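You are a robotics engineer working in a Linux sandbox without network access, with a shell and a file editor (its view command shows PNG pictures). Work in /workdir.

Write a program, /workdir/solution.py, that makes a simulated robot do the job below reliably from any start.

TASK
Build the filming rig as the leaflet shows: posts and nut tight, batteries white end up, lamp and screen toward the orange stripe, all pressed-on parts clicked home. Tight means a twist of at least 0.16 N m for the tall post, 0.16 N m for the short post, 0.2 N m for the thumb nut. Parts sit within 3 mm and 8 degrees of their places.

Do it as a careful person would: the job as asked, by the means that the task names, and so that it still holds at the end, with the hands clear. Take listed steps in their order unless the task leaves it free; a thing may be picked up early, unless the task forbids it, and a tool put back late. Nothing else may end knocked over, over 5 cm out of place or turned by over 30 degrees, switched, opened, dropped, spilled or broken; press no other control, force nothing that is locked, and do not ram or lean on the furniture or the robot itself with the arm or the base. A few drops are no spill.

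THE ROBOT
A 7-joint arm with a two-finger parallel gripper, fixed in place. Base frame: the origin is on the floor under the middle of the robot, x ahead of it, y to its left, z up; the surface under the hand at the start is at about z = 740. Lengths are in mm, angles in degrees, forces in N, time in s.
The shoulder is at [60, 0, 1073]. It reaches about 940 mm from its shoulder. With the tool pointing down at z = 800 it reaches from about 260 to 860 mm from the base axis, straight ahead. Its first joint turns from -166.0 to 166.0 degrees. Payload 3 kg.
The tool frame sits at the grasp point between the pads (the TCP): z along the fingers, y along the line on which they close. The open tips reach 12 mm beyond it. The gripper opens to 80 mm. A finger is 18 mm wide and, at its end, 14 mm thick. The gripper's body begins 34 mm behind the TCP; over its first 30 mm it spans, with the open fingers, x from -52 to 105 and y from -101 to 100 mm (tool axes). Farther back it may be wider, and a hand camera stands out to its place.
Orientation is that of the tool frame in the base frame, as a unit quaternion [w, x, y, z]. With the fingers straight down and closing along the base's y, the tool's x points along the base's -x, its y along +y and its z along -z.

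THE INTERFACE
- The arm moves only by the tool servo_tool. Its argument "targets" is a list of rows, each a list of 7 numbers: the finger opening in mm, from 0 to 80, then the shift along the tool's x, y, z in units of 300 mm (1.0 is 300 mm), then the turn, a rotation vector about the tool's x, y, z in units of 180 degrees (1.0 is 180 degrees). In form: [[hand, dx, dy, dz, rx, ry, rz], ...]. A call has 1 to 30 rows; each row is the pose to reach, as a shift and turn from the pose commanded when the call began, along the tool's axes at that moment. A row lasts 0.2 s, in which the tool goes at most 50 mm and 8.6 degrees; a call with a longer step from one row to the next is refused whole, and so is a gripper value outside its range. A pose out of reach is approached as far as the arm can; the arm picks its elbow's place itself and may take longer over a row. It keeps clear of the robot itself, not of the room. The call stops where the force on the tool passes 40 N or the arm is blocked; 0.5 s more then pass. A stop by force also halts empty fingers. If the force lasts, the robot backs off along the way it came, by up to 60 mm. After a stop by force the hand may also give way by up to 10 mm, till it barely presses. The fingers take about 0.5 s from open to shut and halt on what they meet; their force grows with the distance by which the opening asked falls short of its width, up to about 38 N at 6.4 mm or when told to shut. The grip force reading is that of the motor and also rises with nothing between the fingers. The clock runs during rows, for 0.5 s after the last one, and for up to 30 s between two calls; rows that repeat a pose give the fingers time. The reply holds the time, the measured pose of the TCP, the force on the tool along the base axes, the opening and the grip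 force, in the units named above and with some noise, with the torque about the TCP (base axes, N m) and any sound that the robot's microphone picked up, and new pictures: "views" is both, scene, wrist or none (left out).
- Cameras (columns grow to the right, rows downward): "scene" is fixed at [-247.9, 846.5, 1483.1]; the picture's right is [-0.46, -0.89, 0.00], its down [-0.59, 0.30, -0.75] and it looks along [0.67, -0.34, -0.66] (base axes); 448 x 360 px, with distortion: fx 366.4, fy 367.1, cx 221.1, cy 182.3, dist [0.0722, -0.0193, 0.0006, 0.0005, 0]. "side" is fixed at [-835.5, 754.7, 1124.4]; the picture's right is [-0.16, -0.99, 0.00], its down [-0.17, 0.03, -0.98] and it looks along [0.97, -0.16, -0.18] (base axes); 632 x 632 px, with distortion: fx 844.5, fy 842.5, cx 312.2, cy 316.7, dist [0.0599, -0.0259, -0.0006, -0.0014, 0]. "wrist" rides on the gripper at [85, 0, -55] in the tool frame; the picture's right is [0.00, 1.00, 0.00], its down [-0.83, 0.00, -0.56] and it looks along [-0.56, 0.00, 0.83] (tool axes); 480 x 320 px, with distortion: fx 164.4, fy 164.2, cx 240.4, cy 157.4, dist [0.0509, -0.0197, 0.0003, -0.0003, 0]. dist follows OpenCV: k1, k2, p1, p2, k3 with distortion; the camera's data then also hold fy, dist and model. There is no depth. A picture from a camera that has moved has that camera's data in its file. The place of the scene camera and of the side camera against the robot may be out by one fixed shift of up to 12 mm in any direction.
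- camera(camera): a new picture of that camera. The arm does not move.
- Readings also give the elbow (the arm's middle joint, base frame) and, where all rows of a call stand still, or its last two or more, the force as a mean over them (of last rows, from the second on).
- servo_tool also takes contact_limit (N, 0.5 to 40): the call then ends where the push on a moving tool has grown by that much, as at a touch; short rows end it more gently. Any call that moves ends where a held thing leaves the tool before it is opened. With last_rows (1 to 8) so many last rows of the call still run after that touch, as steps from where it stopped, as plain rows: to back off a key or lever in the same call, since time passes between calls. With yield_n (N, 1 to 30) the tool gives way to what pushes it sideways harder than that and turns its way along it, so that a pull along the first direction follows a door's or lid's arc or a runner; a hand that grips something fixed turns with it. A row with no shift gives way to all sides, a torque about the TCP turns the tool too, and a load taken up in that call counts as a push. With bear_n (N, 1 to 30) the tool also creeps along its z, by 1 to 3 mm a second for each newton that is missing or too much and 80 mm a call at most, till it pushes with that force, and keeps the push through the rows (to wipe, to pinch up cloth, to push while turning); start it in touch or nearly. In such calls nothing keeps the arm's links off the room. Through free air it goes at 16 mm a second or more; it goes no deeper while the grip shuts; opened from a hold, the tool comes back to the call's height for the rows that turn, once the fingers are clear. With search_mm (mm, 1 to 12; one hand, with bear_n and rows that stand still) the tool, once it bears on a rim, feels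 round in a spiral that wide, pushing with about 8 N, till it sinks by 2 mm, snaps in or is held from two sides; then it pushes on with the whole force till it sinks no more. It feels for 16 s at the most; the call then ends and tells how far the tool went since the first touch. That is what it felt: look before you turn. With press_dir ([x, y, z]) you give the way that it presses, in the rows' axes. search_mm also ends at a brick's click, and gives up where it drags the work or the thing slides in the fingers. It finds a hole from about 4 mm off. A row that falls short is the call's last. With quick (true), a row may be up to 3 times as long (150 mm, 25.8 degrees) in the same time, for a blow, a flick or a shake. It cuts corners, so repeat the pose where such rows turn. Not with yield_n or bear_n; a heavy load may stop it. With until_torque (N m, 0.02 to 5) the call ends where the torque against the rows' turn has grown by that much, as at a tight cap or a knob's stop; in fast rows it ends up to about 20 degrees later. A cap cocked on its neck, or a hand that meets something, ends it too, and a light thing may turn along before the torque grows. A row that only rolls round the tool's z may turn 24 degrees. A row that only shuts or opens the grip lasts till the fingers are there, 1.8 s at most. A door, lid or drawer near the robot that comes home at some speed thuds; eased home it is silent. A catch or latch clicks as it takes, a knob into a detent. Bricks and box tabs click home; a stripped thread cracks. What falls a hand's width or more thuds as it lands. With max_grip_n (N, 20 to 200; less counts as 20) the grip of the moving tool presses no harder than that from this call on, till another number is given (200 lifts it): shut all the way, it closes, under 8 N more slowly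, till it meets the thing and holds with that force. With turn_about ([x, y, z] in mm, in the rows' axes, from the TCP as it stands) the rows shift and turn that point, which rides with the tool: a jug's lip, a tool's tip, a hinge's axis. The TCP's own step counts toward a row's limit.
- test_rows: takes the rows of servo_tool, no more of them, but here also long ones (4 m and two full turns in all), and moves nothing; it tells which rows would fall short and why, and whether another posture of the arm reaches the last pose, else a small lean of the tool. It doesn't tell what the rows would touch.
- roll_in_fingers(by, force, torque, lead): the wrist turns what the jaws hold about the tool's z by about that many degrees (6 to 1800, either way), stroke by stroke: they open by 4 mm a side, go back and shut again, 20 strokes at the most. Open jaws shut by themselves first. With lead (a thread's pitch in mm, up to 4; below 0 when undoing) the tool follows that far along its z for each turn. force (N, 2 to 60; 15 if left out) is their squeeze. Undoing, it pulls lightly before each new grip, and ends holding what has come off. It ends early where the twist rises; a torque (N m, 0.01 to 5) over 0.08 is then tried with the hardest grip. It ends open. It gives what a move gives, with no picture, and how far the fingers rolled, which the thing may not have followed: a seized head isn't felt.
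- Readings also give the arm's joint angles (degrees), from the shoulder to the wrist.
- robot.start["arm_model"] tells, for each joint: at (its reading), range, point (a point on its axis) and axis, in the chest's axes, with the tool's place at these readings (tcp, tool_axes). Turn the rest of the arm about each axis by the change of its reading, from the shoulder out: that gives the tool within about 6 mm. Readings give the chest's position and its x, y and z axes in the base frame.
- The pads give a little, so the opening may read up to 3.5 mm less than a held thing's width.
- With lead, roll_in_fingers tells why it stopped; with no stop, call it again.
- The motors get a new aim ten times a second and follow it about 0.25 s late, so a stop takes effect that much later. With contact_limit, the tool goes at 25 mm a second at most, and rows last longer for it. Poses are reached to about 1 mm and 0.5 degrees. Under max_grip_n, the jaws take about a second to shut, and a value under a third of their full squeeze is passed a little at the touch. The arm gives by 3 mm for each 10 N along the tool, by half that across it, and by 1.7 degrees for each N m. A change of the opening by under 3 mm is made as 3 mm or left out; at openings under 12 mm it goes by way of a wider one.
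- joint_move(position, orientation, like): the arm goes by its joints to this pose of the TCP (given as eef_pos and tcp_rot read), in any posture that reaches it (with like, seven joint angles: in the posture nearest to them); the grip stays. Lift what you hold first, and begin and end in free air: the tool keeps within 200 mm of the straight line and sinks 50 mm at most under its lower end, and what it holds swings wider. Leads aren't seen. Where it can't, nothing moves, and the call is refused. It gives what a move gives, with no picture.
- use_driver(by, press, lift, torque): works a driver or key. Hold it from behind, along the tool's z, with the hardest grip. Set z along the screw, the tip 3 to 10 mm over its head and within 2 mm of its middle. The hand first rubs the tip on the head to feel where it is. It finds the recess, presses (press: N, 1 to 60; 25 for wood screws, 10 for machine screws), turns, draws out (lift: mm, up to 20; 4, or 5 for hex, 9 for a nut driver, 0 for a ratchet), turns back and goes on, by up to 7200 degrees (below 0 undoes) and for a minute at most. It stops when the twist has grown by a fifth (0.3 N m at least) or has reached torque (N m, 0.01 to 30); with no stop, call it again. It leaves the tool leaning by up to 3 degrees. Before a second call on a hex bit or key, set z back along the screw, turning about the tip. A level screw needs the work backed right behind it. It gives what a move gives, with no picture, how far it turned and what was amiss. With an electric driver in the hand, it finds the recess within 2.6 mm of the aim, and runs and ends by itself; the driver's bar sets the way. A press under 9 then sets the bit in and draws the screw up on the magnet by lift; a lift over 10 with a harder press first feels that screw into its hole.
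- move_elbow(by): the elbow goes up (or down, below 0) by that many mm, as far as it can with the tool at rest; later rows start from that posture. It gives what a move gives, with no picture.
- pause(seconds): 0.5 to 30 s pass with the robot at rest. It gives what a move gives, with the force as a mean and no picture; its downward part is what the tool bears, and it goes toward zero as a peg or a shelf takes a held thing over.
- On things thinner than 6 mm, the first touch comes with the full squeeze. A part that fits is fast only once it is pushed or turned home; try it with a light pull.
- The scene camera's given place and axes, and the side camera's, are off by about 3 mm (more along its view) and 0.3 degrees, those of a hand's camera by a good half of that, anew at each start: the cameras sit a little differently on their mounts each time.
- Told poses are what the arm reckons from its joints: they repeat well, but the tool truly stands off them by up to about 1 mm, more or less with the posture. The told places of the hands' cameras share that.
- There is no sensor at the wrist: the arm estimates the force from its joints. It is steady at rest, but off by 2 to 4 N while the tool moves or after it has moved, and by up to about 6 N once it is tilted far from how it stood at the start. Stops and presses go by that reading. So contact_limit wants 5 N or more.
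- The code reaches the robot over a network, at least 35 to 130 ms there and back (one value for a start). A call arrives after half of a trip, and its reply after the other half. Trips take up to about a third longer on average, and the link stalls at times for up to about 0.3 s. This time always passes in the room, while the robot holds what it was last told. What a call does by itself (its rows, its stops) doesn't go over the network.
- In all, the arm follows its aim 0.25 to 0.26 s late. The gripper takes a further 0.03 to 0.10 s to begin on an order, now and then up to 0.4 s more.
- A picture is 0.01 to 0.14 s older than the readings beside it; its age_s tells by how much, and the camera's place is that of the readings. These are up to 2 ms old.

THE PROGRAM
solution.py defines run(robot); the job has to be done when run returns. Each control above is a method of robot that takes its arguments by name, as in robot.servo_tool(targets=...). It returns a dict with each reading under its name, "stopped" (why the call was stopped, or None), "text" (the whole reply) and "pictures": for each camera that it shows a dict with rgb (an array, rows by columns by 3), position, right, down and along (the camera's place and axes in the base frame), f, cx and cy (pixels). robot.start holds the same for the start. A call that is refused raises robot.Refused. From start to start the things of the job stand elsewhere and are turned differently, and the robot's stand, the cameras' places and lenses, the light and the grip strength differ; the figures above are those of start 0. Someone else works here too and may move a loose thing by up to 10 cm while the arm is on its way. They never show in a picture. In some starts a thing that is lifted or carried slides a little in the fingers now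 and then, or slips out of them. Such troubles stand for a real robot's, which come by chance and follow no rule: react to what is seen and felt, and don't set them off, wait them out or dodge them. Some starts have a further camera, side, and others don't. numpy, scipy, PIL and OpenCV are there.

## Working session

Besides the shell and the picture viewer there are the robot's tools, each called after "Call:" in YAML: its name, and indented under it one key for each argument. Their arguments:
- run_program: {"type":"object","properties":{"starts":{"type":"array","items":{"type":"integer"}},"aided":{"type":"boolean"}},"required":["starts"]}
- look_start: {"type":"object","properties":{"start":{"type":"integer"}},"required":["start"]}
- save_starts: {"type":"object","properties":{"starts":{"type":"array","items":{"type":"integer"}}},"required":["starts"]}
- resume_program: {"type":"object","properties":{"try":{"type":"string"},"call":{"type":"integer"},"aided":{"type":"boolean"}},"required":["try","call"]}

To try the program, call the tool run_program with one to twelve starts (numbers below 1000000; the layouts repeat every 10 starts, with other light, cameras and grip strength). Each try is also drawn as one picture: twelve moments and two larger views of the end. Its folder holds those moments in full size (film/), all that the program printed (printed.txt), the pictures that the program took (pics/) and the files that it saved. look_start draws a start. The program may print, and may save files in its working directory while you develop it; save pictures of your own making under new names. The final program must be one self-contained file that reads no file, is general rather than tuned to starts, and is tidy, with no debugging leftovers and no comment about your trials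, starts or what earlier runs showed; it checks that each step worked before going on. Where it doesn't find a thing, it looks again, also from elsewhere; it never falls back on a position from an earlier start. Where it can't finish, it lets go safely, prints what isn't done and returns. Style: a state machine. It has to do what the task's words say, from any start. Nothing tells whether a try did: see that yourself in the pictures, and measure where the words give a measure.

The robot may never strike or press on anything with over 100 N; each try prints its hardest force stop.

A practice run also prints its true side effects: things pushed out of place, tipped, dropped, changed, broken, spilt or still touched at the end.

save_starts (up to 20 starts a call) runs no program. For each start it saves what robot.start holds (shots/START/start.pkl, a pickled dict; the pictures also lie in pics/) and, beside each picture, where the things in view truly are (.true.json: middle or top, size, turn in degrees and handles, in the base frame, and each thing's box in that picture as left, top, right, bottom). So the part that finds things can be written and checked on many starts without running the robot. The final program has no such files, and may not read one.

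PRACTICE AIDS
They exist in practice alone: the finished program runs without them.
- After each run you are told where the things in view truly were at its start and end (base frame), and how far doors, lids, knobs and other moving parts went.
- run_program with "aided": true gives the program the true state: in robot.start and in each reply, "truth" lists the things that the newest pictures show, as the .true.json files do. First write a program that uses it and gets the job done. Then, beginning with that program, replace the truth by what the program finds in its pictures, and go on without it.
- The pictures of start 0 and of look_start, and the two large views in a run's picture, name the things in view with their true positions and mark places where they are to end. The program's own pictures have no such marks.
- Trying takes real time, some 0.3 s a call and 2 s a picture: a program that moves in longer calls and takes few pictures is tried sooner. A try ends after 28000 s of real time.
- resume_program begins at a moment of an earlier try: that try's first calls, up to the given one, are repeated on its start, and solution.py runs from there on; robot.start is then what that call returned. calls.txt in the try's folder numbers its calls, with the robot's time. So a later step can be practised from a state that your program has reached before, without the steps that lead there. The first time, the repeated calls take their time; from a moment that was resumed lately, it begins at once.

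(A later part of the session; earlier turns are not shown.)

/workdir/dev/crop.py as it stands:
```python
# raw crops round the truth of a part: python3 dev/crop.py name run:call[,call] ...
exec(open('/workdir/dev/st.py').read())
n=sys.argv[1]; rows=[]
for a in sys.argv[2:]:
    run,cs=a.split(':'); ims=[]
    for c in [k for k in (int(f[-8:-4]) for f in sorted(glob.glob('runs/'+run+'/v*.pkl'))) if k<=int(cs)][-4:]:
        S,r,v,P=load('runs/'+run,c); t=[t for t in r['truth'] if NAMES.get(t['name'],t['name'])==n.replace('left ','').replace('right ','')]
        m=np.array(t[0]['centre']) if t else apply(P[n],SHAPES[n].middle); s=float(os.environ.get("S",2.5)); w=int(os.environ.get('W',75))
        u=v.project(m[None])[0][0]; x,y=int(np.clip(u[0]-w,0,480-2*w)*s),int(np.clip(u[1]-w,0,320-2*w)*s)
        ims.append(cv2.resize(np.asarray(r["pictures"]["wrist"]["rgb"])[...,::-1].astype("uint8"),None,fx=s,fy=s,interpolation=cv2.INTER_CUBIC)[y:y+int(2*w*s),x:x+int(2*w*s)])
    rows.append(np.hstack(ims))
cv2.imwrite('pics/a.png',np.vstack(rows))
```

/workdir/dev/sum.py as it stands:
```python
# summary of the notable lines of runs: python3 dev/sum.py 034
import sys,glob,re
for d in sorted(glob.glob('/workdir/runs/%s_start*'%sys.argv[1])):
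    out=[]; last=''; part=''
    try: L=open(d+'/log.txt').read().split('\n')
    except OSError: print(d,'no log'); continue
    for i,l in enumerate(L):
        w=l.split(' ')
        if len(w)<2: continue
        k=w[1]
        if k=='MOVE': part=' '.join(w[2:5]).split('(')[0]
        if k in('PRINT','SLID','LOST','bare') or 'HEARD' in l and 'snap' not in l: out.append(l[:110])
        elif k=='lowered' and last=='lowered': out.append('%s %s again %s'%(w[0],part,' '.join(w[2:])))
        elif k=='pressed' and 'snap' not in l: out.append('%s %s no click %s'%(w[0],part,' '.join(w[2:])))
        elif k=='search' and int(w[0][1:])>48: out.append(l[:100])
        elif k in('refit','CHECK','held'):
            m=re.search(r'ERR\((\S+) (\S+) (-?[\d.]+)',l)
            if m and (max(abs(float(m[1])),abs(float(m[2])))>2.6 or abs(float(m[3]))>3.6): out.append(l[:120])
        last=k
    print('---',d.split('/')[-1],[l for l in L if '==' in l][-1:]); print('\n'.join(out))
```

Call:
run_program:
  starts: [205,5310,5311,5312,5313,5314,5315,5316,5319]
  aided: true

```text
start 205: the program ran to its end; ended at 1452 s after 589 calls; force stops 0; side effects: none; picture: runs/050_start205/film.png
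truly, at the start (base frame, mm): rig plate middle [508.0, 594.0, 757.0], turned -52.0 degrees; phone cradle middle [193.0, 822.0, 788.0], turned -55.0 degrees; smartphone middle [810.0, 438.0, 781.0], turned -38.0 degrees; microphone middle [792.0, 334.0, 795.0], turned -38.0 degrees; lamp filter middle [780.0, 400.0, 790.0], turned -38.0 degrees; battery middle [705.0, 401.0, 770.0], turned -38.0 degrees; battery middle [745.0, 371.0, 770.0], turned -38.0 degrees; tall post middle [315.0, 687.0, 776.0], turned 123.0 degrees; short post middle [552.0, 375.0, 764.0], turned 145.0 degrees; thumb nut middle [325.0, 550.0, 749.0], turned 155.0 degrees; video lamp middle [355.0, 826.0, 777.0], turned -34.0 degrees; battery cover middle [211.0, 642.0, 749.0], turned -45.0 degrees; top clamp middle [431.0, 485.0, 751.0], turned -46.0 degrees; microphone holder middle [453.0, 328.0, 762.0], turned -34.0 degrees; windscreen middle [641.0, 189.0, 762.0], turned -48.0 degrees
truly, at the end (base frame, mm): rig plate middle [515.0, 574.0, 757.0], turned -51.0 degrees; phone cradle middle [513.0, 572.0, 799.0], turned -49.0 degrees; smartphone middle [531.0, 587.0, 798.0], turned -49.0 degrees; microphone middle [608.0, 476.0, 855.0], turned -20.0 degrees; lamp filter middle [420.0, 670.0, 861.0], turned -51.0 degrees; battery middle [429.0, 699.0, 873.0], turned 10.0 degrees; battery middle [450.0, 675.0, 873.0], turned 40.0 degrees; tall post middle [437.0, 684.0, 788.0], turned 103.0 degrees; short post middle [608.0, 476.0, 775.0], turned 156.0 degrees; thumb nut middle [498.0, 560.0, 772.0], turned -159.0 degrees; video lamp middle [434.0, 682.0, 849.0], turned -51.0 degrees; battery cover middle [440.0, 687.0, 896.0], turned -51.0 degrees; top clamp middle [533.0, 590.0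, 838.0], turned -49.0 degrees; microphone holder middle [608.0, 476.0, 809.0], turned -40.0 degrees; windscreen middle [608.0, 476.0, 899.0], turned -24.0 degrees; parts block middle [771.0, 398.0, 752.0], turned -38.0 degrees
The rig is built.

start 5310: the program ran to its end; ended at 1530 s after 618 calls; force stops 0; side effects: none; picture: runs/050_start5310/film.png
truly, at the start (base frame, mm): rig plate middle [494.0, 590.0, 757.0], turned -41.0 degrees; phone cradle middle [188.0, 840.0, 788.0], turned -18.0 degrees; smartphone middle [778.0, 441.0, 781.0], turned -46.0 degrees; microphone middle [746.0, 340.0, 795.0], turned -46.0 degrees; lamp filter middle [744.0, 407.0, 790.0], turned -46.0 degrees; battery middle [670.0, 419.0, 770.0], turned -46.0 degrees; battery middle [704.0, 383.0, 770.0], turned -46.0 degrees; tall post middle [308.0, 758.0, 776.0], turned 128.0 degrees; short post middle [467.0, 385.0, 764.0], turned 115.0 degrees; thumb nut middle [343.0, 506.0, 749.0], turned 169.0 degrees; video lamp middle [348.0, 834.0, 777.0], turned -63.0 degrees; battery cover middle [249.0, 557.0, 749.0], turned -57.0 degrees; top clamp middle [423.0, 461.0, 751.0], turned -35.0 degrees; microphone holder middle [566.0, 308.0, 762.0], turned -35.0 degrees; windscreen middle [698.0, 268.0, 762.0], turned -76.0 degrees; parts block middle [744.0, 407.0, 752.0], turned -46.0 degrees
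truly, at the end (base frame, mm): rig plate middle [493.0, 591.0, 757.0], turned -41.0 degrees; phone cradle middle [491.0, 589.0, 799.0], turned -41.0 degrees; smartphone middle [506.0, 608.0, 798.0], turned -41.0 degrees; microphone middle [601.0, 510.0, 855.0], turned -11.0 degrees; lamp filter middle [382.0, 670.0, 861.0], turned -41.0 degrees; battery middle [388.0, 701.0, 873.0], turned -8.0 degrees; battery middle [413.0, 680.0, 873.0], turned 49.0 degrees; tall post middle [398.0, 687.0, 788.0], turned 119.0 degrees; short post middle [602.0, 510.0, 775.0], turned 125.0 degrees; thumb nut middle [479.0, 574.0, 772.0], turned -136.0 degrees; video lamp middle [395.0, 684.0, 849.0], turned -41.0 degrees; battery cover middle [401.0, 690.0, 896.0], turned -41.0 degrees; top clamp middle [509.0, 610.0, 838.0], turned -41.0 degrees; microphone holder middle [602.0, 510.0, 809.0], turned -19.0 degrees; windscreen middle [601.0, 510.0, 899.0], turned -57.0 degrees; parts block middle [730.0, 414.0, 752.0], turned -44.0 degrees
The rig is built.

start 5311: the program ran to its end; ended at 1493 s after 600 calls; force stops 0; side effects: none; picture: runs/050_start5311/film.png
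truly, at the start (base frame, mm): rig plate middle [515.0, 620.0, 757.0], turned -61.0 degrees; phone cradle middle [151.0, 801.0, 788.0], turned -86.0 degrees; smartphone middle [813.0, 439.0, 781.0], turned -51.0 degrees; microphone middle [772.0, 342.0, 795.0], turned -51.0 degrees; lamp filter middle [775.0, 409.0, 790.0], turned -51.0 degrees; battery middle [703.0, 427.0, 770.0], turned -51.0 degrees; battery middle [734.0, 388.0, 770.0], turned -51.0 degrees; tall post middle [252.0, 750.0, 776.0], turned 121.0 degrees; short post middle [422.0, 368.0, 764.0], turned 156.0 degrees; thumb nut middle [331.0, 487.0, 749.0], turned 156.0 degrees; video lamp middle [378.0, 834.0, 777.0], turned -52.0 degrees; battery cover middle [201.0, 653.0, 749.0], turned -44.0 degrees; top clamp middle [431.0, 498.0, 751.0], turned -63.0 degrees; microphone holder middle [605.0, 401.0, 762.0], turned -29.0 degrees; windscreen middle [710.0, 293.0, 762.0], turned -10.0 degrees
truly, at the end (base frame, mm): rig plate middle [503.0, 584.0, 757.0], turned -50.0 degrees; phone cradle middle [501.0, 582.0, 799.0], turned -50.0 degrees; smartphone middle [519.0, 598.0, 798.0], turned -50.0 degrees; microphone middle [597.0, 487.0, 855.0], turned -35.0 degrees; lamp filter middle [407.0, 680.0, 861.0], turned -50.0 degrees; battery middle [416.0, 708.0, 873.0], turned 40.0 degrees; battery middle [437.0, 684.0, 873.0], turned 38.0 degrees; tall post middle [423.0, 694.0, 788.0], turned 104.0 degrees; short post middle [597.0, 487.0, 775.0], turned 153.0 degrees; thumb nut middle [486.0, 570.0, 772.0], turned -106.0 degrees; video lamp middle [421.0, 691.0, 849.0], turned -50.0 degrees; battery cover middle [426.0, 696.0, 896.0], turned -49.0 degrees; top clamp middle [521.0, 599.0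, 838.0], turned -50.0 degrees; microphone holder middle [598.0, 487.0, 809.0], turned -19.0 degrees; windscreen middle [597.0, 487.0, 899.0], turned 2.0 degrees; parts block middle [766.0, 410.0, 752.0], turned -50.0 degrees
The rig is built.

start 5312: the program ran to its end; ended at 1492 s after 586 calls; force stops 0; side effects: none; picture: runs/050_start5312/film.png
truly, at the start (base frame, mm): rig plate middle [473.0, 589.0, 757.0], turned -43.0 degrees; phone cradle middle [172.0, 745.0, 788.0], turned -71.0 degrees; smartphone middle [743.0, 474.0, 781.0], turned -42.0 degrees; microphone middle [717.0, 372.0, 795.0], turned -42.0 degrees; lamp filter middle [710.0, 438.0, 790.0], turned -42.0 degrees; battery middle [636.0, 446.0, 770.0], turned -42.0 degrees; battery middle [673.0, 412.0, 770.0], turned -42.0 degrees; tall post middle [452.0, 772.0, 776.0], turned 120.0 degrees; short post middle [563.0, 322.0, 764.0], turned 105.0 degrees; thumb nut middle [323.0, 544.0, 749.0], turned 131.0 degrees; video lamp middle [353.0, 820.0, 777.0], turned -59.0 degrees; battery cover middle [278.0, 792.0, 749.0], turned -25.0 degrees; top clamp middle [412.0, 458.0, 751.0], turned -47.0 degrees; microphone holder middle [632.0, 339.0, 762.0], turned -32.0 degrees; windscreen middle [668.0, 204.0, 762.0], turned -49.0 degrees
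truly, at the end (base frame, mm): rig plate middle [473.0, 588.0, 757.0], turned -43.0 degrees; phone cradle middle [472.0, 585.0, 799.0], turned -43.0 degrees; smartphone middle [487.0, 603.0, 798.0], turned -43.0 degrees; microphone middle [579.0, 503.0, 855.0], turned -28.0 degrees; lamp filter middle [365.0, 671.0, 861.0], turned -43.0 degrees; battery middle [371.0, 701.0, 873.0], turned 46.0 degrees; battery middle [395.0, 678.0, 873.0], turned 46.0 degrees; tall post middle [381.0, 687.0, 788.0], turned 96.0 degrees; short post middle [579.0, 503.0, 775.0], turned 122.0 degrees; thumb nut middle [458.0, 572.0, 772.0], turned -110.0 degrees; video lamp middle [378.0, 684.0, 849.0], turned -43.0 degrees; battery cover middle [384.0, 690.0, 896.0], turned -43.0 degrees; top clamp middle [490.0, 605.0, 838.0], turned -43.0 degrees; microphone holder middle [579.0, 503.0, 809.0], turned -15.0 degrees; windscreen middle [579.0, 503.0, 899.0], turned -16.0 degrees; parts block middle [702.0, 435.0, 752.0], turned -42.0 degrees
The rig is built.

start 5313: the program ran to its end; ended at 1474 s after 580 calls; force stops 0; side effects: none; picture: runs/050_start5313/film.png
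truly, at the start (base frame, mm): rig plate middle [511.0, 604.0, 757.0], turned -39.0 degrees; phone cradle middle [233.0, 826.0, 788.0], turned -95.0 degrees; smartphone middle [817.0, 451.0, 781.0], turned -53.0 degrees; microphone middle [773.0, 355.0, 795.0], turned -53.0 degrees; lamp filter middle [779.0, 422.0, 790.0], turned -53.0 degrees; battery middle [706.0, 443.0, 770.0], turned -53.0 degrees; battery middle [737.0, 403.0, 770.0], turned -53.0 degrees; tall post middle [291.0, 740.0, 776.0], turned 133.0 degrees; short post middle [510.0, 305.0, 764.0], turned 115.0 degrees; thumb nut middle [322.0, 546.0, 749.0], turned 145.0 degrees; video lamp middle [381.0, 827.0, 777.0], turned -19.0 degrees; battery cover middle [327.0, 615.0, 749.0], turned -52.0 degrees; top clamp middle [387.0, 520.0, 751.0], turned -34.0 degrees; microphone holder middle [540.0, 404.0, 762.0], turned -70.0 degrees; windscreen middle [613.0, 359.0, 762.0], turned -83.0 degrees
truly, at the end (base frame, mm): rig plate middle [510.0, 604.0, 757.0], turned -39.0 degrees; phone cradle middle [509.0, 602.0, 799.0], turned -39.0 degrees; smartphone middle [524.0, 620.0, 798.0], turned -39.0 degrees; microphone middle [622.0, 527.0, 855.0], turned -8.0 degrees; lamp filter middle [399.0, 679.0, 861.0], turned -39.0 degrees; battery middle [402.0, 710.0, 873.0], turned 6.0 degrees; battery middle [427.0, 690.0, 873.0], turned 26.0 degrees; tall post middle [412.0, 697.0, 788.0], turned 127.0 degrees; short post middle [622.0, 527.0, 775.0], turned 122.0 degrees; thumb nut middle [497.0, 587.0, 772.0], turned -94.0 degrees; video lamp middle [409.0, 694.0, 849.0], turned -39.0 degrees; battery cover middle [414.0, 700.0, 896.0], turned -39.0 degrees; top clamp middle [526.0, 623.0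, 838.0], turned -39.0 degrees; microphone holder middle [622.0, 527.0, 809.0], turned -78.0 degrees; windscreen middle [622.0, 527.0, 899.0], turned -32.0 degrees; parts block middle [780.0, 411.0, 752.0], turned -53.0 degrees
The rig is built.

start 5314: the program ran to its end; ended at 1676 s after 651 calls; force stops 0; side effects: none; picture: runs/050_start5314/film.png
truly, at the start (base frame, mm): rig plate middle [530.0, 577.0, 757.0], turned -40.0 degrees; phone cradle middle [183.0, 769.0, 788.0], turned -78.0 degrees; smartphone middle [788.0, 418.0, 781.0], turned -56.0 degrees; microphone middle [739.0, 324.0, 795.0], turned -56.0 degrees; lamp filter middle [748.0, 391.0, 790.0], turned -56.0 degrees; battery middle [677.0, 415.0, 770.0], turned -56.0 degrees; battery middle [705.0, 374.0, 770.0], turned -56.0 degrees; tall post middle [426.0, 786.0, 776.0], turned 131.0 degrees; short post middle [477.0, 420.0, 764.0], turned 170.0 degrees; thumb nut middle [332.0, 511.0, 749.0], turned 136.0 degrees; video lamp middle [353.0, 835.0, 777.0], turned -21.0 degrees; battery cover middle [353.0, 725.0, 749.0], turned -39.0 degrees; top clamp middle [431.0, 455.0, 751.0], turned -77.0 degrees; microphone holder middle [482.0, 351.0, 762.0], turned -61.0 degrees; windscreen middle [572.0, 229.0, 762.0], turned -36.0 degrees
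truly, at the end (base frame, mm): rig plate middle [528.0, 577.0, 757.0], turned -40.0 degrees; phone cradle middle [526.0, 576.0, 799.0], turned -40.0 degrees; smartphone middle [540.0, 593.0, 798.0], turned -40.0 degrees; microphone middle [637.0, 499.0, 855.0], turned -39.0 degrees; lamp filter middle [416.0, 654.0, 861.0], turned -40.0 degrees; battery middle [421.0, 685.0, 873.0], turned 51.0 degrees; battery middle [445.0, 664.0, 873.0], turned 45.0 degrees; tall post middle [431.0, 671.0, 788.0], turned 108.0 degrees; short post middle [638.0, 498.0, 775.0], turned -167.0 degrees; thumb nut middle [514.0, 560.0, 772.0], turned -105.0 degrees; video lamp middle [428.0, 668.0, 849.0], turned -40.0 degrees; battery cover middle [433.0, 674.0, 896.0], turned -40.0 degrees; top clamp middle [543.0, 596.0, 838.0], turned -40.0 degrees; microphone holder middle [638.0, 498.0, 809.0], turned -84.0 degrees; windscreen middle [637.0, 499.0, 899.0], turned -31.0 degrees; parts block middle [740.0, 389.0, 752.0], turned -55.0 degrees
The rig is built.

start 5315: the program ran to its end; ended at 1500 s after 592 calls; force stops 0; side effects: none; picture: runs/050_start5315/film.png
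truly, at the start (base frame, mm): rig plate middle [508.0, 594.0, 757.0], turned -52.0 degrees; phone cradle middle [193.0, 822.0, 788.0], turned -55.0 degrees; smartphone middle [810.0, 438.0, 781.0], turned -38.0 degrees; microphone middle [792.0, 334.0, 795.0], turned -38.0 degrees; lamp filter middle [780.0, 400.0, 790.0], turned -38.0 degrees; battery middle [705.0, 401.0, 770.0], turned -38.0 degrees; battery middle [745.0, 371.0, 770.0], turned -38.0 degrees; tall post middle [315.0, 687.0, 776.0], turned 123.0 degrees; short post middle [552.0, 375.0, 764.0], turned 145.0 degrees; thumb nut middle [325.0, 550.0, 749.0], turned 155.0 degrees; video lamp middle [355.0, 826.0, 777.0], turned -34.0 degrees; battery cover middle [211.0, 642.0, 749.0], turned -45.0 degrees; top clamp middle [431.0, 485.0, 751.0], turned -46.0 degrees; microphone holder middle [453.0, 328.0, 762.0], turned -34.0 degrees; windscreen middle [641.0, 189.0, 762.0], turned -48.0 degrees
truly, at the end (base frame, mm): rig plate middle [517.0, 571.0, 757.0], turned -51.0 degrees; phone cradle middle [515.0, 570.0, 799.0], turned -49.0 degrees; smartphone middle [532.0, 586.0, 798.0], turned -50.0 degrees; microphone middle [610.0, 474.0, 855.0], turned -20.0 degrees; lamp filter middle [422.0, 668.0, 861.0], turned -51.0 degrees; battery middle [432.0, 697.0, 873.0], turned 9.0 degrees; battery middle [452.0, 672.0, 873.0], turned 40.0 degrees; tall post middle [439.0, 682.0, 788.0], turned 103.0 degrees; short post middle [610.0, 473.0, 775.0], turned 165.0 degrees; thumb nut middle [500.0, 557.0, 772.0], turned -94.0 degrees; video lamp middle [436.0, 679.0, 849.0], turned -51.0 degrees; battery cover middle [442.0, 684.0, 896.0], turned -51.0 degrees; top clamp middle [535.0, 587.0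, 838.0], turned -49.0 degrees; microphone holder middle [610.0, 473.0, 809.0], turned -38.0 degrees; windscreen middle [610.0, 474.0, 899.0], turned -25.0 degrees; parts block middle [771.0, 398.0, 752.0], turned -38.0 degrees
The rig is built.

start 5316: the program ran to its end; ended at 1886 s after 769 calls; force stops 0; side effects: none; picture: runs/050_start5316/film.png
truly, at the start (base frame, mm): rig plate middle [527.0, 611.0, 757.0], turned -48.0 degrees; phone cradle middle [173.0, 778.0, 788.0], turned -81.0 degrees; smartphone middle [792.0, 434.0, 781.0], turned -33.0 degrees; microphone middle [783.0, 329.0, 795.0], turned -33.0 degrees; lamp filter middle [766.0, 394.0, 790.0], turned -33.0 degrees; battery middle [691.0, 389.0, 770.0], turned -33.0 degrees; battery middle [733.0, 362.0, 770.0], turned -33.0 degrees; tall post middle [263.0, 745.0, 776.0], turned 148.0 degrees; short post middle [606.0, 392.0, 764.0], turned 129.0 degrees; thumb nut middle [313.0, 488.0, 749.0], turned 102.0 degrees; video lamp middle [382.0, 790.0, 777.0], turned -47.0 degrees; battery cover middle [255.0, 552.0, 749.0], turned -43.0 degrees; top clamp middle [342.0, 580.0, 751.0], turned -53.0 degrees; microphone holder middle [581.0, 344.0, 762.0], turned -29.0 degrees; windscreen middle [658.0, 315.0, 762.0], turned -38.0 degrees; parts block middle [766.0, 394.0, 752.0], turned -33.0 degrees
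truly, at the end (base frame, mm): rig plate middle [528.0, 589.0, 757.0], turned -43.0 degrees; phone cradle middle [526.0, 587.0, 799.0], turned -43.0 degrees; smartphone middle [542.0, 604.0, 798.0], turned -43.0 degrees; microphone middle [634.0, 504.0, 855.0], turned -12.0 degrees; lamp filter middle [421.0, 671.0, 861.0], turned -43.0 degrees; battery middle [426.0, 702.0, 873.0], turned 2.0 degrees; battery middle [450.0, 679.0, 873.0], turned 43.0 degrees; tall post middle [436.0, 688.0, 788.0], turned 106.0 degrees; short post middle [634.0, 504.0, 775.0], turned 151.0 degrees; thumb nut middle [513.0, 573.0, 772.0], turned -136.0 degrees; video lamp middle [433.0, 685.0, 849.0], turned -43.0 degrees; battery cover middle [439.0, 691.0, 896.0], turned -43.0 degrees; top clamp middle [544.0, 607.0, 838.0], turned -43.0 degrees; microphone holder middle [634.0, 504.0, 809.0], turned -12.0 degrees; windscreen middle [634.0, 504.0, 899.0], turned -22.0 degrees; parts block middle [758.0, 389.0, 752.0], turned -33.0 degrees
lamp, plan: no way to go on was found
lamp, carry: the arm was stopped on its way: stopped in row 7: the held thing left the tool; the commanded pose is now the measured one
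The rig is built.

start 5319: the program ran to its end; ended at 3540 s after 949 calls; force stops 0; side effects: none; picture: runs/050_start5319/film.png
truly, at the start (base frame, mm): rig plate middle [515.0, 628.0, 757.0], turned -48.0 degrees; phone cradle middle [166.0, 841.0, 788.0], turned -22.0 degrees; smartphone middle [801.0, 413.0, 781.0], turned -59.0 degrees; microphone middle [748.0, 322.0, 795.0], turned -59.0 degrees; lamp filter middle [760.0, 388.0, 790.0], turned -59.0 degrees; battery middle [691.0, 416.0, 770.0], turned -59.0 degrees; battery middle [716.0, 373.0, 770.0], turned -59.0 degrees; tall post middle [344.0, 743.0, 776.0], turned 152.0 degrees; short post middle [544.0, 307.0, 764.0], turned 135.0 degrees; thumb nut middle [276.0, 573.0, 749.0], turned 158.0 degrees; video lamp middle [370.0, 821.0, 777.0], turned -41.0 degrees; battery cover middle [212.0, 614.0, 749.0], turned -15.0 degrees; top clamp middle [426.0, 435.0, 751.0], turned -58.0 degrees; microphone holder middle [608.0, 323.0, 762.0], turned -52.0 degrees; windscreen middle [680.0, 266.0, 762.0], turned -31.0 degrees
truly, at the end (base frame, mm): rig plate middle [515.0, 600.0, 757.0], turned -40.0 degrees; phone cradle middle [418.0, 795.0, 781.0], turned -25.0 degrees; smartphone middle [801.0, 413.0, 781.0], turned -59.0 degrees; microphone middle [748.0, 322.0, 795.0], turned -59.0 degrees; lamp filter middle [760.0, 388.0, 790.0], turned -59.0 degrees; battery middle [691.0, 416.0, 770.0], turned -59.0 degrees; battery middle [716.0, 373.0, 770.0], turned -59.0 degrees; tall post middle [418.0, 694.0, 788.0], turned 145.0 degrees; short post middle [625.0, 521.0, 775.0], turned 158.0 degrees; thumb nut middle [276.0, 573.0, 749.0], turned 158.0 degrees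; video lamp middle [368.0, 827.0, 777.0], turned -39.0 degrees; battery cover middle [212.0, 614.0, 749.0], turned -15.0 degrees; top clamp middle [426.0, 435.0, 751.0], turned -58.0 degrees; microphone holder middle [608.0, 323.0, 762.0], turned -52.0 degrees; windscreen middle [680.0, 266.0, 762.0], turned -31.0 degrees
cradle, carry: the arm was stopped on its way: stopped in row 15: the held thing left the tool; the commanded pose is now the measured one
cradle, plan: not found: cradle
cradle, plan: not found: cradle
cradle, plan: not found: cradle
cradle, plan: not found: cradle
cradle, plan: not found: cradle
cradle, plan: not found: cradle
Not done: cradle, nut, lamp, holder, left battery, right battery, filter, cover, phone, microphone, windscreen, clamp
```

```bash
cd /workdir; python3 dev/sum.py 050 | cut -c1-150 | head -80; grep -n "cradle" runs/050_start5319/log.txt | cut -c1-330 | head -24
```

```text
--- 050_start205 ['#587 == FINISH block real 827s sim 1441']
#177 bare nut 1.00 ERR(-69.9 40.5 -0.1)
#177 refit nut s0.00 n129 c0.00 d(0.0 0.0 0.0|0.0 0.0 0.0) ERR(-69.9 40.5 -0.1)
#181 refit nut s0.00 n246 c0.00 d(0.0 0.0 0.0|0.0 0.0 0.0) ERR(-71.9 41.5 -0.1)
#187 search nut 0.51:0.51 ERR(-0.5 0.9 -0.1)
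#342 MOUNT holder  again [ 1.1 -1.2  0.9] [-2.  0.  3.]
#424 held filter s0.89 n110 c1.00 d(-0.2 0.7 5.3|-0.1 -0.3 -0.0) s0 0.52 c0 0.89 w25.1 ERR(-0.1 1.0 6.0 y-0.4) ERR(-0.3 
#424 SLID filter ERR(-0.3 1.9 0.7 y-0.4)
#574 refit block s0.63 n280 c1.00 d(0.8 1.2 0.0|0.0 -0.0 -0.1) ERR(0.7 3.1 -0.3 y-0.2)
#587 PRINT The rig is built.
--- 050_start5310 ['#616 == FINISH block real 847s sim 1520']
#182 bare nut 1.00 ERR(49.7 -16.0 1.4)
#182 refit nut s0.00 n128 c0.00 d(0.0 0.0 0.0|0.0 0.0 0.0) ERR(49.7 -16.0 1.4)
#186 refit nut s0.00 n249 c0.00 d(0.0 0.0 0.0|0.0 0.0 0.0) ERR(49.7 -16.0 1.4)
#192 search nut 0.47:0.47 ERR(0.6 0.8 1.4)
#466 MOUNT filter  again [ 0.5 -0.6  1.7] [ 1. -1.  3.]
#616 PRINT The rig is built.
--- 050_start5311 ['#598 == FINISH block real 839s sim 1482']
#172 bare clamp 0.98 ERR(72.5 55.6 1.2 y-50.6)
#176 refit clamp s0.00 n352 c0.00 d(1.0 0.8 0.0|0.0 0.0 -0.3) ERR(73.5 56.4 1.2 y-50.9)
#182 search clamp 0.51:0.51 0.49 0.19 0.13 0.02 0.03 0.05 0.03 0.01 0.07 0.02 0.01 ERR(-0.3 0.4 1.2 
#598 PRINT The rig is built.
--- 050_start5312 ['#584 == FINISH block real 847s sim 1481']
#584 PRINT The rig is built.
--- 050_start5313 ['#578 == FINISH block real 823s sim 1463']
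#334 refit block s0.65 n708 c0.83 d(-0.3 1.1 0.0|-0.0 0.0 0.3) ERR(-0.5 2.9 -0.1 y0.4)
#563 refit block s0.44 n771 c0.69 d(-8.9 -1.4 0.0|0.0 -0.0 0.3) ERR(-30.6 41.7 -0.1 y0.5)
#565 refit block s0.54 n266 c0.80 d(0.9 0.8 0.0|0.0 -0.0 0.1) ERR(-29.7 42.5 -0.1 y0.6)
#578 refit block s0.47 n808 c0.86 d(-8.1 -0.3 0.0|0.0 -0.0 0.0) ERR(-8.8 14.1 -0.1 y0.2)
#578 PRINT The rig is built.
--- 050_start5314 ['#649 == FINISH block real 925s sim 1665']
#379 bare holder 0.99 ERR(-8.8 -57.8 1.0)
#379 refit holder s0.03 n133 c0.01 d(0.6 2.2 0.0|-0.0 0.0 0.0) ERR(-8.1 -55.6 1.0)
#383 refit holder s0.01 n239 c0.00 d(-0.6 -0.3 -0.0|-0.0 -0.0 0.0) ERR(-9.3 -58.1 1.0)
#389 search holder 0.78:0.78 0.10 0.02 0.02 0.02 0.03 0.01 ERR(-0.4 0.9 1.0)
#496 MOUNT filter  again [-0.9  0.3 66.4] [ 1. -0.  1.]
#500 MOUNT filter  again [ 0.9 -0.2  1.9] [-4. -5.  3.]
#649 refit block s0.26 n741 c0.89 d(3.7 -0.5 0.0|-0.0 -0.0 0.1) ERR(9.6 7.6 0.3 y-0.2)
#649 PRINT The rig is built.
--- 050_start5315 ['#590 == FINISH block real 812s sim 1489']
#106 bare short post 1.00 ERR(-16.8 92.9 0.1)
#106 refit short post s0.03 n168 c0.00 d(0.5 1.3 0.0|0.0 0.0 0.0) ERR(-16.3 94.2 0.1)
#110 refit short post s0.02 n307 c0.00 d(2.6 1.1 0.0|-0.0 0.0 -0.0) ERR(-14.2 94.0 0.1)
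#116 search short post 0.42:0.42 ERR(-1.0 1.7 0.1)
#590 PRINT The rig is built.
--- 050_start5316 ['#767 == FINISH block real 1227s sim 1876']
#303 refit lamp s0.23 n932 c0.47 d(0.2 2.0 0.0|0.0 -0.0 -0.5) ERR(-8.9 -8.5 2.0 y0.5)
#309 search lamp 0.38:0.17 0.10 0.09 0.38 0.04 0.03 0.07 0.10 0.02 0.08 0.04 0.04 0.05 0.03 0.03 0.1
#309 PRINT lamp, plan: no way to go on was found
#384 PRINT lamp, carry: the arm was stopped on its way: stopped in row 7: the held thing left the tool; the co
#660 SLID phone ERR(-0.8 -0.6 -1.8 y-0.3)
#767 PRINT The rig is built.
--- 050_start5319 ['#948 == FINISH cradle real 3224s sim 3528']
#124 held short post s0.46 n110 c0.88 d(1.1 -0.1 16.8|-0.1 0.2 0.0) s0 0.18 c0 0.45 w24.1 ERR(0.1 1.0 17.7 t1/0) ERR(-0.
#124 SLID short post ERR(-0.6 0.1 0.9 t1/0)
#169 PRINT cradle, carry: the arm was stopped on its way: stopped in row 15: the held thing left the tool; the
#296 search cradle 0.06:0.00 0.01 0.03 0.00 0.02 0.02 0.02 0.03 0.01 0.03 0.03 0.03 0.03 0.03 0.02 0
#296 PRINT cradle, plan: not found: cradle
#427 search cradle 0.07:0.05 0.02 0.02 0.07 0.02 0.03 0.07 0.01 0.02 0.02 0.02 0.02 0.07 0.03 0.02 0
#427 PRINT cradle, plan: not found: cradle
#555 search cradle 0.09:0.05 0.01 0.09 0.02 0.01 0.03 0.01 0.01 0.02 0.01 0.02 0.06 0.02 0.02 0.02 0
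#555 PRINT cradle, plan: not found: cradle
#693 search cradle 0.11:0.00 0.02 0.03 0.02 0.07 0.02 0.02 0.03 0.03 0.03 0.02 0.02 0.02 0.03 0.05 0
#693 PRINT cradle, plan: not found: cradle
#820 search cradle 0.10:0.07 0.01 0.08 0.02 0.01 0.00 0.02 0.04 0.02 0.02 0.02 0.05 0.09 0.02 0.07 0
#820 PRINT cradle, plan: not found: cradle
#948 search cradle 0.08:0.06 0.02 0.02 0.07 0.01 0.04 0.03 0.06 0.01 0.01 0.01 0.02 0.04 0.03 0.03 0
#948 PRINT cradle, plan: not found: cradle
#948 PRINT Not done: cradle, nut, lamp, holder, left battery, right battery, filter, cover, phone, microphone,
6:#46 search cradle 0.58:0.58 0.14 0.02 0.01 0.05 0.05 0.01 0.12 0.07 0.04 0.02 0.13 ERR(-0.2 0.1 -1.4 y-0.7)
48:#159 == PLAN cradle real 329s sim 505
49:#159 MOVE MOUNT cradle (0, 32.3, 72) lean 30 {'reach': 5, 'lean': 10}
50:#161 refit cradle s0.84 n276 c0.79 d(-0.3 0.9 -0.0|-0.0 -0.0 -0.2) ERR(-0.4 0.6 -1.0 y-0.3)
52:#169 PRINT cradle, carry: the arm was stopped on its way: stopped in row 15: the held thing left the tool; the commanded pose is now the measured one
53:#169 == RECOVER cradle real 337s sim 524
54:#172 == PLAN cradle real 338s sim 528
55:#178 lie cradle 2773 (402 696 r135) 0.00 0.05 0.07 0.05 0.00 0.05 0.00 0.00 0.07 0.07 0.00 0.06 0.00 0.07 0.07 0.06 0.00 0.06 0.04 0.05 0.37 0.05 0.00 0.03 0.00 0.00 0.06 0.06 0.00 0.08 0.04 0.00 0.05 0.11 0.06 0.04 0.00 0.10 0.00 0.05 0.03 => 0.37 up(0.31 -0.95 -0.01) at(417 795 780)  ERR(-0.9 0.3 -1.0 y-17.5 t90/90)
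56:#182 lie cradle 458 (417 795 r56) 0.00 0.04 0.05 0.04 0.00 0.07 0.00 0.00 0.00 0.03 0.04 0.06 0.04 0.04 0.06 0.05 0.00 0.00 0.09 0.00 0.00 0.00 0.00 0.00 0.05 0.05 0.08 0.05 0.00 0.00 0.05 0.00 0.10 0.06 0.03 0.05 0.10 0.00 0.04 0.04 => 0.10 up(0.99 -0.17 -0.01) at(419 794 767)  ERR(1.3 -0.6 -14.1 y-82.6 t90/91)
57:#191 lie cradle 2821 (192 696 r135) 0.00 0.00 0.01 0.00 0.00 0.00 0.00 0.00 0.02 0.00 0.02 0.01 0.00 0.00 0.00 0.00 0.00 0.00 0.00 0.00 0.00 0.00 0.00 0.00 0.00 0.00 0.01 0.00 0.00 0.00 0.00 0.00 0.01 0.01 0.00 0.00 0.00 0.00 0.00 0.00 => 0.02 up(-0.00 0.78 -0.62) at(344 697 746)  ERR(-74.3 -98.3 -34.8 y-12.5 t90/128)
58:#199 lie cradle 2821 (297 513 r135) 0.03 0.04 0.01 0.00 0.00 0.05 0.00 0.00 0.01 0.00 0.01 0.01 0.07 0.05 0.00 0.00 0.01 0.00 0.01 0.00 0.01 0.00 0.03 0.00 0.01 0.02 0.02 0.01 0.00 0.03 0.00 0.00 0.02 0.02 0.00 0.02 0.06 0.00 0.00 0.00 => 0.07 up(-0.04 0.64 -0.76) at(430 603 765)  ERR(12.5 -192.0 -16.1 y-31.3 t90/140)
59:#203 lie cradle 2363 (297 879 r135) 0.04 0.00 0.00 0.00 0.00 0.00 0.06 0.00 0.09 0.00 0.00 0.00 0.00 0.00 0.00 0.07 0.00 0.00 0.00 0.00 0.00 0.00 0.00 0.11 0.06 0.00 0.00 0.10 0.04 0.09 0.00 0.04 0.00 0.00 0.00 0.08 0.00 => 0.11 up(-1.00 -0.00 -0.00) at(429 875 761)  ERR(10.5 79.8 -19.6 y57.7 t90/90)
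60:#211 lie cradle 2821 (507 513 r135) 0.05 0.04 0.02 0.05 0.00 0.07 0.00 0.04 0.04 0.08 0.08 0.06 0.00 0.00 0.00 0.04 0.06 0.05 0.00 0.08 0.00 0.00 0.05 0.05 0.07 0.06 0.03 0.05 0.06 0.00 0.05 0.00 0.05 0.04 0.04 0.05 0.05 0.00 0.00 0.04 0.03 => 0.08 up(0.00 0.78 -0.62) at(479 609 757)  ERR(61.1 -185.7 -23.6 y43.3 t90/129)
61:#219 lie cradle 2520 (87 513 r135) 0.00 0.00 0.00 0.00 0.01 0.01 0.01 0.01 0.01 0.01 0.01 0.00 0.01 0.01 0.01 0.01 0.01 0.01 0.01 0.01 0.01 0.01 0.01 0.01 0.01 => 0.01 up(0.09 -0.38 0.92) at(199 616 795)  ERR(-219.0 -179.1 13.7 y-15.1 t90/23)
62:#225 lie cradle 2565 (87 879 r135) 0.01 0.01 0.01 0.01 0.02 0.02 0.00 0.02 0.02 0.02 0.01 0.01 0.02 0.00 0.02 0.00 0.01 0.02 0.01 0.01 0.01 0.02 0.00 0.03 0.02 0.02 0.02 0.02 0.00 0.03 0.03 0.02 0.01 0.02 0.01 0.02 0.02 0.02 0.03 0.00 => 0.03 up(-0.16 -0.95 -0.26) at(67 1018 786)  ERR(-350.6 222.9 4.6 y16.0 t90/105)
63:#231 lie cradle 2623 (717 513 r135) 0.04 0.06 0.03 0.04 0.00 0.04 0.00 0.04 0.05 0.05 0.00 0.05 0.05 0.03 0.06 0.00 0.05 0.05 0.05 0.03 0.04 0.04 0.00 0.04 0.03 0.03 0.03 0.02 0.02 0.03 0.04 0.00 0.05 0.06 0.05 0.04 0.06 0.00 0.00 0.04 => 0.06 up(0.00 -0.00 1.00) at(614 489 798)  ERR(195.7 -306.4 17.2 y-82.1 t90/0)
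64:#239 lie cradle 2821 (402 331 r135) 0.01 0.00 0.01 0.01 0.00 0.01 0.01 0.01 0.01 0.01 0.01 0.00 0.00 0.01 0.00 0.01 0.00 0.00 0.01 0.00 0.00 0.01 0.00 0.00 0.00 0.00 0.00 0.01 0.01 0.00 0.01 0.00 0.00 0.01 0.00 0.00 0.00 0.00 0.01 0.00 => 0.01 up(-0.07 0.48 0.87) at(428 426 817)  ERR(9.9 -369.3 36.2 y-21.2 t90/29)
65:#247 lie cradle 2821 (-17 696 r135) 0.02 0.01 0.02 0.01 0.01 0.02 0.00 0.00 0.01 0.01 0.01 0.01 0.01 0.00 0.01 0.01 0.01 0.01 0.01 0.01 0.01 0.00 0.00 0.00 0.01 0.01 0.01 0.01 0.01 0.00 0.00 0.00 => 0.02 up(-0.46 0.66 -0.59) at(-162 617 753)  ERR(-580.5 -178.1 -27.5 y-78.3 t90/126)
66:#256 lie cradle 1889 (192 331 r135) 0.01 0.01 0.01 0.01 0.01 0.01 0.01 0.02 0.01 0.01 0.01 0.01 0.01 0.01 0.01 0.02 0.01 0.01 0.01 0.01 => 0.02 up(0.00 0.78 -0.62) at(136 320 746)  ERR(-281.7 -475.1 -34.8 y76.7 t90/129)
67:#264 lie cradle 2821 (612 331 r135) 0.04 0.05 0.05 0.05 0.07 0.00 0.03 0.00 0.00 0.00 0.01 0.04 0.06 0.00 0.00 0.00 0.06 0.05 0.00 0.01 0.07 0.05 0.00 0.00 0.04 0.00 0.01 0.01 0.04 0.00 0.00 0.00 0.03 0.01 0.03 0.03 0.03 0.00 0.04 0.03 => 0.07 up(0.15 -0.94 -0.30) at(585 501 784)  ERR(167.4 -293.8 3.4 y45.9 t90/107)
68:#296 search cradle 0.06:0.00 0.01 0.03 0.00 0.02 0.02 0.02 0.03 0.01 0.03 0.03 0.03 0.03 0.03 0.02 0.02 0.02 0.02 0.01 0.06 0.02 0.01 0.01 0.00 0.03 0.05 0.02 0.01 0.02 0.03 0.01 0.05 0.02 0.01 0.03 0.01 ERR(18.7 -49.0 6.0 y-73.0 t90/0)
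69:#296 PRINT cradle, plan: not found: cradle
70:#296 == RECOVER cradle real 951s sim 1026
72:#300 == PLAN cradle real 956s sim 1041
```

View /workdir/runs/050_start5319/film.png

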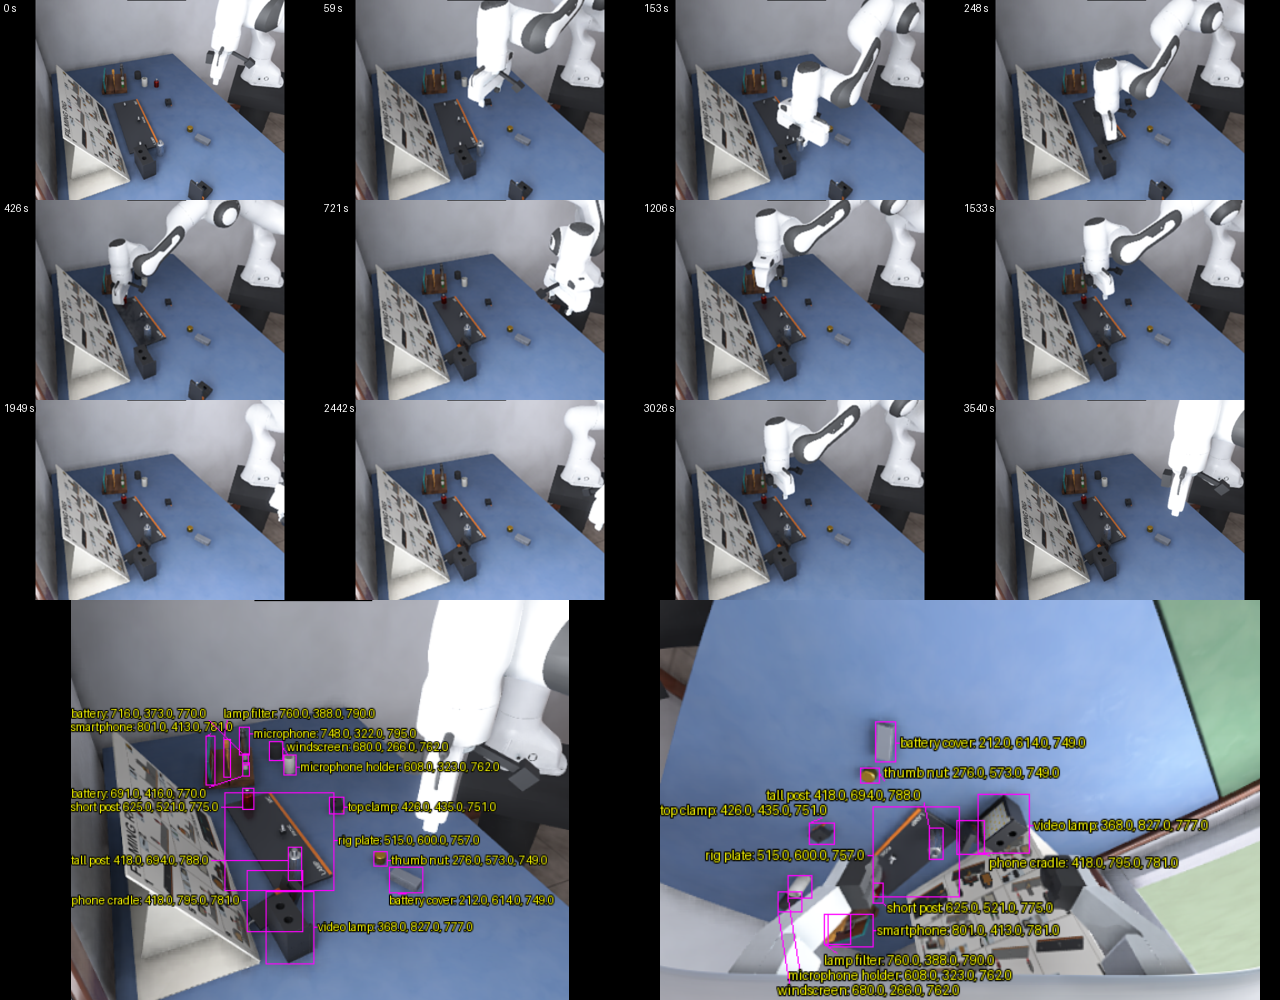

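```bash
cd /workdir; export OMP_NUM_THREADS=1; ls runs/050_start5319/v01[6-8]*; W=110 S=1.6 python3 dev/crop.py cradle 050_start5319:178 050_start5319:184; cat src/d_search.py; grep "lie cradle" runs/050_start5319/log.txt | awk '{for(i=1;i<=NF;i++) if($i=="=>") {printf "%s %s %s %s %s ",$1,$4,$5,$6,$7; for(j=i;j<=NF;j++) printf "%s ",$j; print ""}}' | awk '$7>0.12'
```

```text
runs/050_start5319/v0161.pkl
runs/050_start5319/v0174.pkl
runs/050_start5319/v0176.pkl
runs/050_start5319/v0178.pkl
runs/050_start5319/v0180.pkl
runs/050_start5319/v0182.pkl
runs/050_start5319/v0184.pkl
runs/050_start5319/v0186.pkl
runs/050_start5319/v0188.pkl


# ---------------------------------------------------------------- searching the table


class Volume:
    """The colours that several pictures show, on average, at the cells of a grid above a part of the table.

    The pixels of known things count as showing no colour.
    """
    STEPS, LAYERS = np.array([4.0, 4.0, 6.0]), 18

    def __init__(self, views, known, low, high, table, wanted):
        self.origin = np.array([low[0], low[1], table])
        self.size = tuple((np.subtract(high, low)[:2] // self.STEPS[:2] + 1).astype(int))
        self.floor = self.origin + np.indices((*self.size, 1)).reshape(3, -1).T * self.STEPS
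        self.wanted = wanted(self.floor)
        columns = np.flatnonzero(self.wanted)
        names = list(views[0].colours)
        means = np.zeros((len(names), self.LAYERS, len(self.floor)), np.float16)
        covers = [view.cover(known) for view in views]
        for layer in range(self.LAYERS):
            cells = self.floor[columns] + Z * (2 + layer * self.STEPS[2])
            sums, weights = np.zeros((len(names), len(cells))), np.full(len(cells), 0.1)
            for view, cover in zip(views, covers):
                pixels, visible = view.project(cells, border=1)
                pixels = pixels[visible]
                weight = np.minimum(250 / np.linalg.norm(cells[visible] - view.camera[:3, 3], axis=1), 1) ** 2
                new = 1 - view.at(cover, pixels)
                sums[:, visible] += np.array([view.at(view.colours[name], pixels) for name in names]) * weight * new
                weights[visible] += weight * (0.3 + 0.7 * new)
            means[:, layer, columns] = sums / weights
        self.colours = dict(zip(names, means.reshape(len(names), self.LAYERS, *self.size)))

    def _add(self, scores, colour, patterns, weight):
        """Adds, for each pattern of offsets and each cell of the floor, the mean of a colour at those offsets."""
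        cells = np.rint((patterns - 2 * Z) / self.STEPS).astype(int)
        margin = np.abs(cells[..., :2]).max()
        padded = np.pad(np.float32(self.colours[colour]), ((0, 0), (margin, margin), (margin, margin)))
        padded *= weight / patterns.shape[1]
        for score, offsets in zip(scores, cells + (margin, margin, 0)):
            for x, y, layer in offsets:
                score += padded[np.clip(layer, 0, self.LAYERS - 1), x:x + self.size[0], y:y + self.size[1]]

    def likely_places(self, shape, rest, yaws):
        """The places on the table where the shape's colours best fill its edges and end at them, best first."""
        rows, colours = shape.edges
        point, outward = rows[:, 0], rows[:, 2] + rows[:, 3]
        inner = apply(rest, point - np.minimum(2.5, shape.halves.min(0)) * outward)
        outer = apply(rest, point + 6 * outward)
        usable = (outer[:, 2] < self.STEPS[2] * (self.LAYERS - 1)) & np.any(rows[:, 2] != rows[:, 3], axis=1)
        shares = {colour: count ** 0.5 for colour, count in Counter(colours[usable]).items() if colour != "any"}
        scores = np.zeros((len(yaws), *self.size), np.float32)
        for (colour, share), (side, sign) in itertools.product(shares.items(), ((inner, 1), (outer, -0.8))):
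            chosen = np.random.default_rng(0).permutation(side[usable & (colours == colour)])[:70]
            patterns = np.array([chosen @ turn(Z, yaw).T for yaw in yaws])
            self._add(scores, colour, patterns, sign * share / sum(shares.values()))
        scores[:, ~self.wanted.reshape(self.size)] = -1
        while scores.max() > 0.03:
            k, x, y = np.unravel_index(scores.argmax(), scores.shape)
            yield upright(*(self.origin + (x, y, 0) * self.STEPS), yaws[k]) @ rest
            alike = np.abs(wrap(np.array(yaws) - yaws[k])) < 50
            scores[alike, max(x - 6, 0):x + 7, max(y - 6, 0):y + 7] = -1


def likely_lies(shape, lies, spots, views):
    """The places at which the pictures show most of the shape's edges, best first.

    Each of the lies is tried with the middle of the shape's body over each of the spots.
    """
    lies = [shifted(lie, -apply(lie, shape.middles[0]) * (1, 1, 0)) for lie in lies]
    scores = np.mean([[view.likeness(shape, lie, spots) for lie in lies] for view in views], axis=0).prod(1)
    while scores.max() > 0:
        k, spot = np.unravel_index(scores.argmax(), scores.shape)
        yield shifted(lies[k], spots[spot])
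        alike = [np.trace(lie[:3, :3].T @ lies[k][:3, :3]) > 2.6 for lie in lies]
        scores[np.ix_(alike, np.linalg.norm(spots - spots[spot], axis=1) < 15)] = 0
#178 2773 (402 696 r135) => 0.37 up(0.31 -0.95 -0.01) at(417 795 780) ERR(-0.9 0.3 -1.0 y-17.5 t90/90) 
#306 2424 (408 752 r135) => 0.48 up(0.31 -0.95 -0.01) at(417 795 780) ERR(-1.0 0.4 -0.8 y-17.4 t90/90) 
#565 1893 (455 766 r135) => 0.38 up(0.31 -0.95 -0.00) at(417 795 781) ERR(-0.8 0.2 -0.1 y-18.3 t90/90) 
#703 2251 (407 773 r135) => 0.32 up(0.31 -0.95 -0.00) at(417 796 780) ERR(-0.9 0.6 -0.5 y-17.5 t90/90) 
#830 2148 (410 782 r135) => 0.13 up(-0.00 -1.00 -0.00) at(389 894 775) ERR(-28.8 99.2 -5.9 y-14.8 t90/90) 
```

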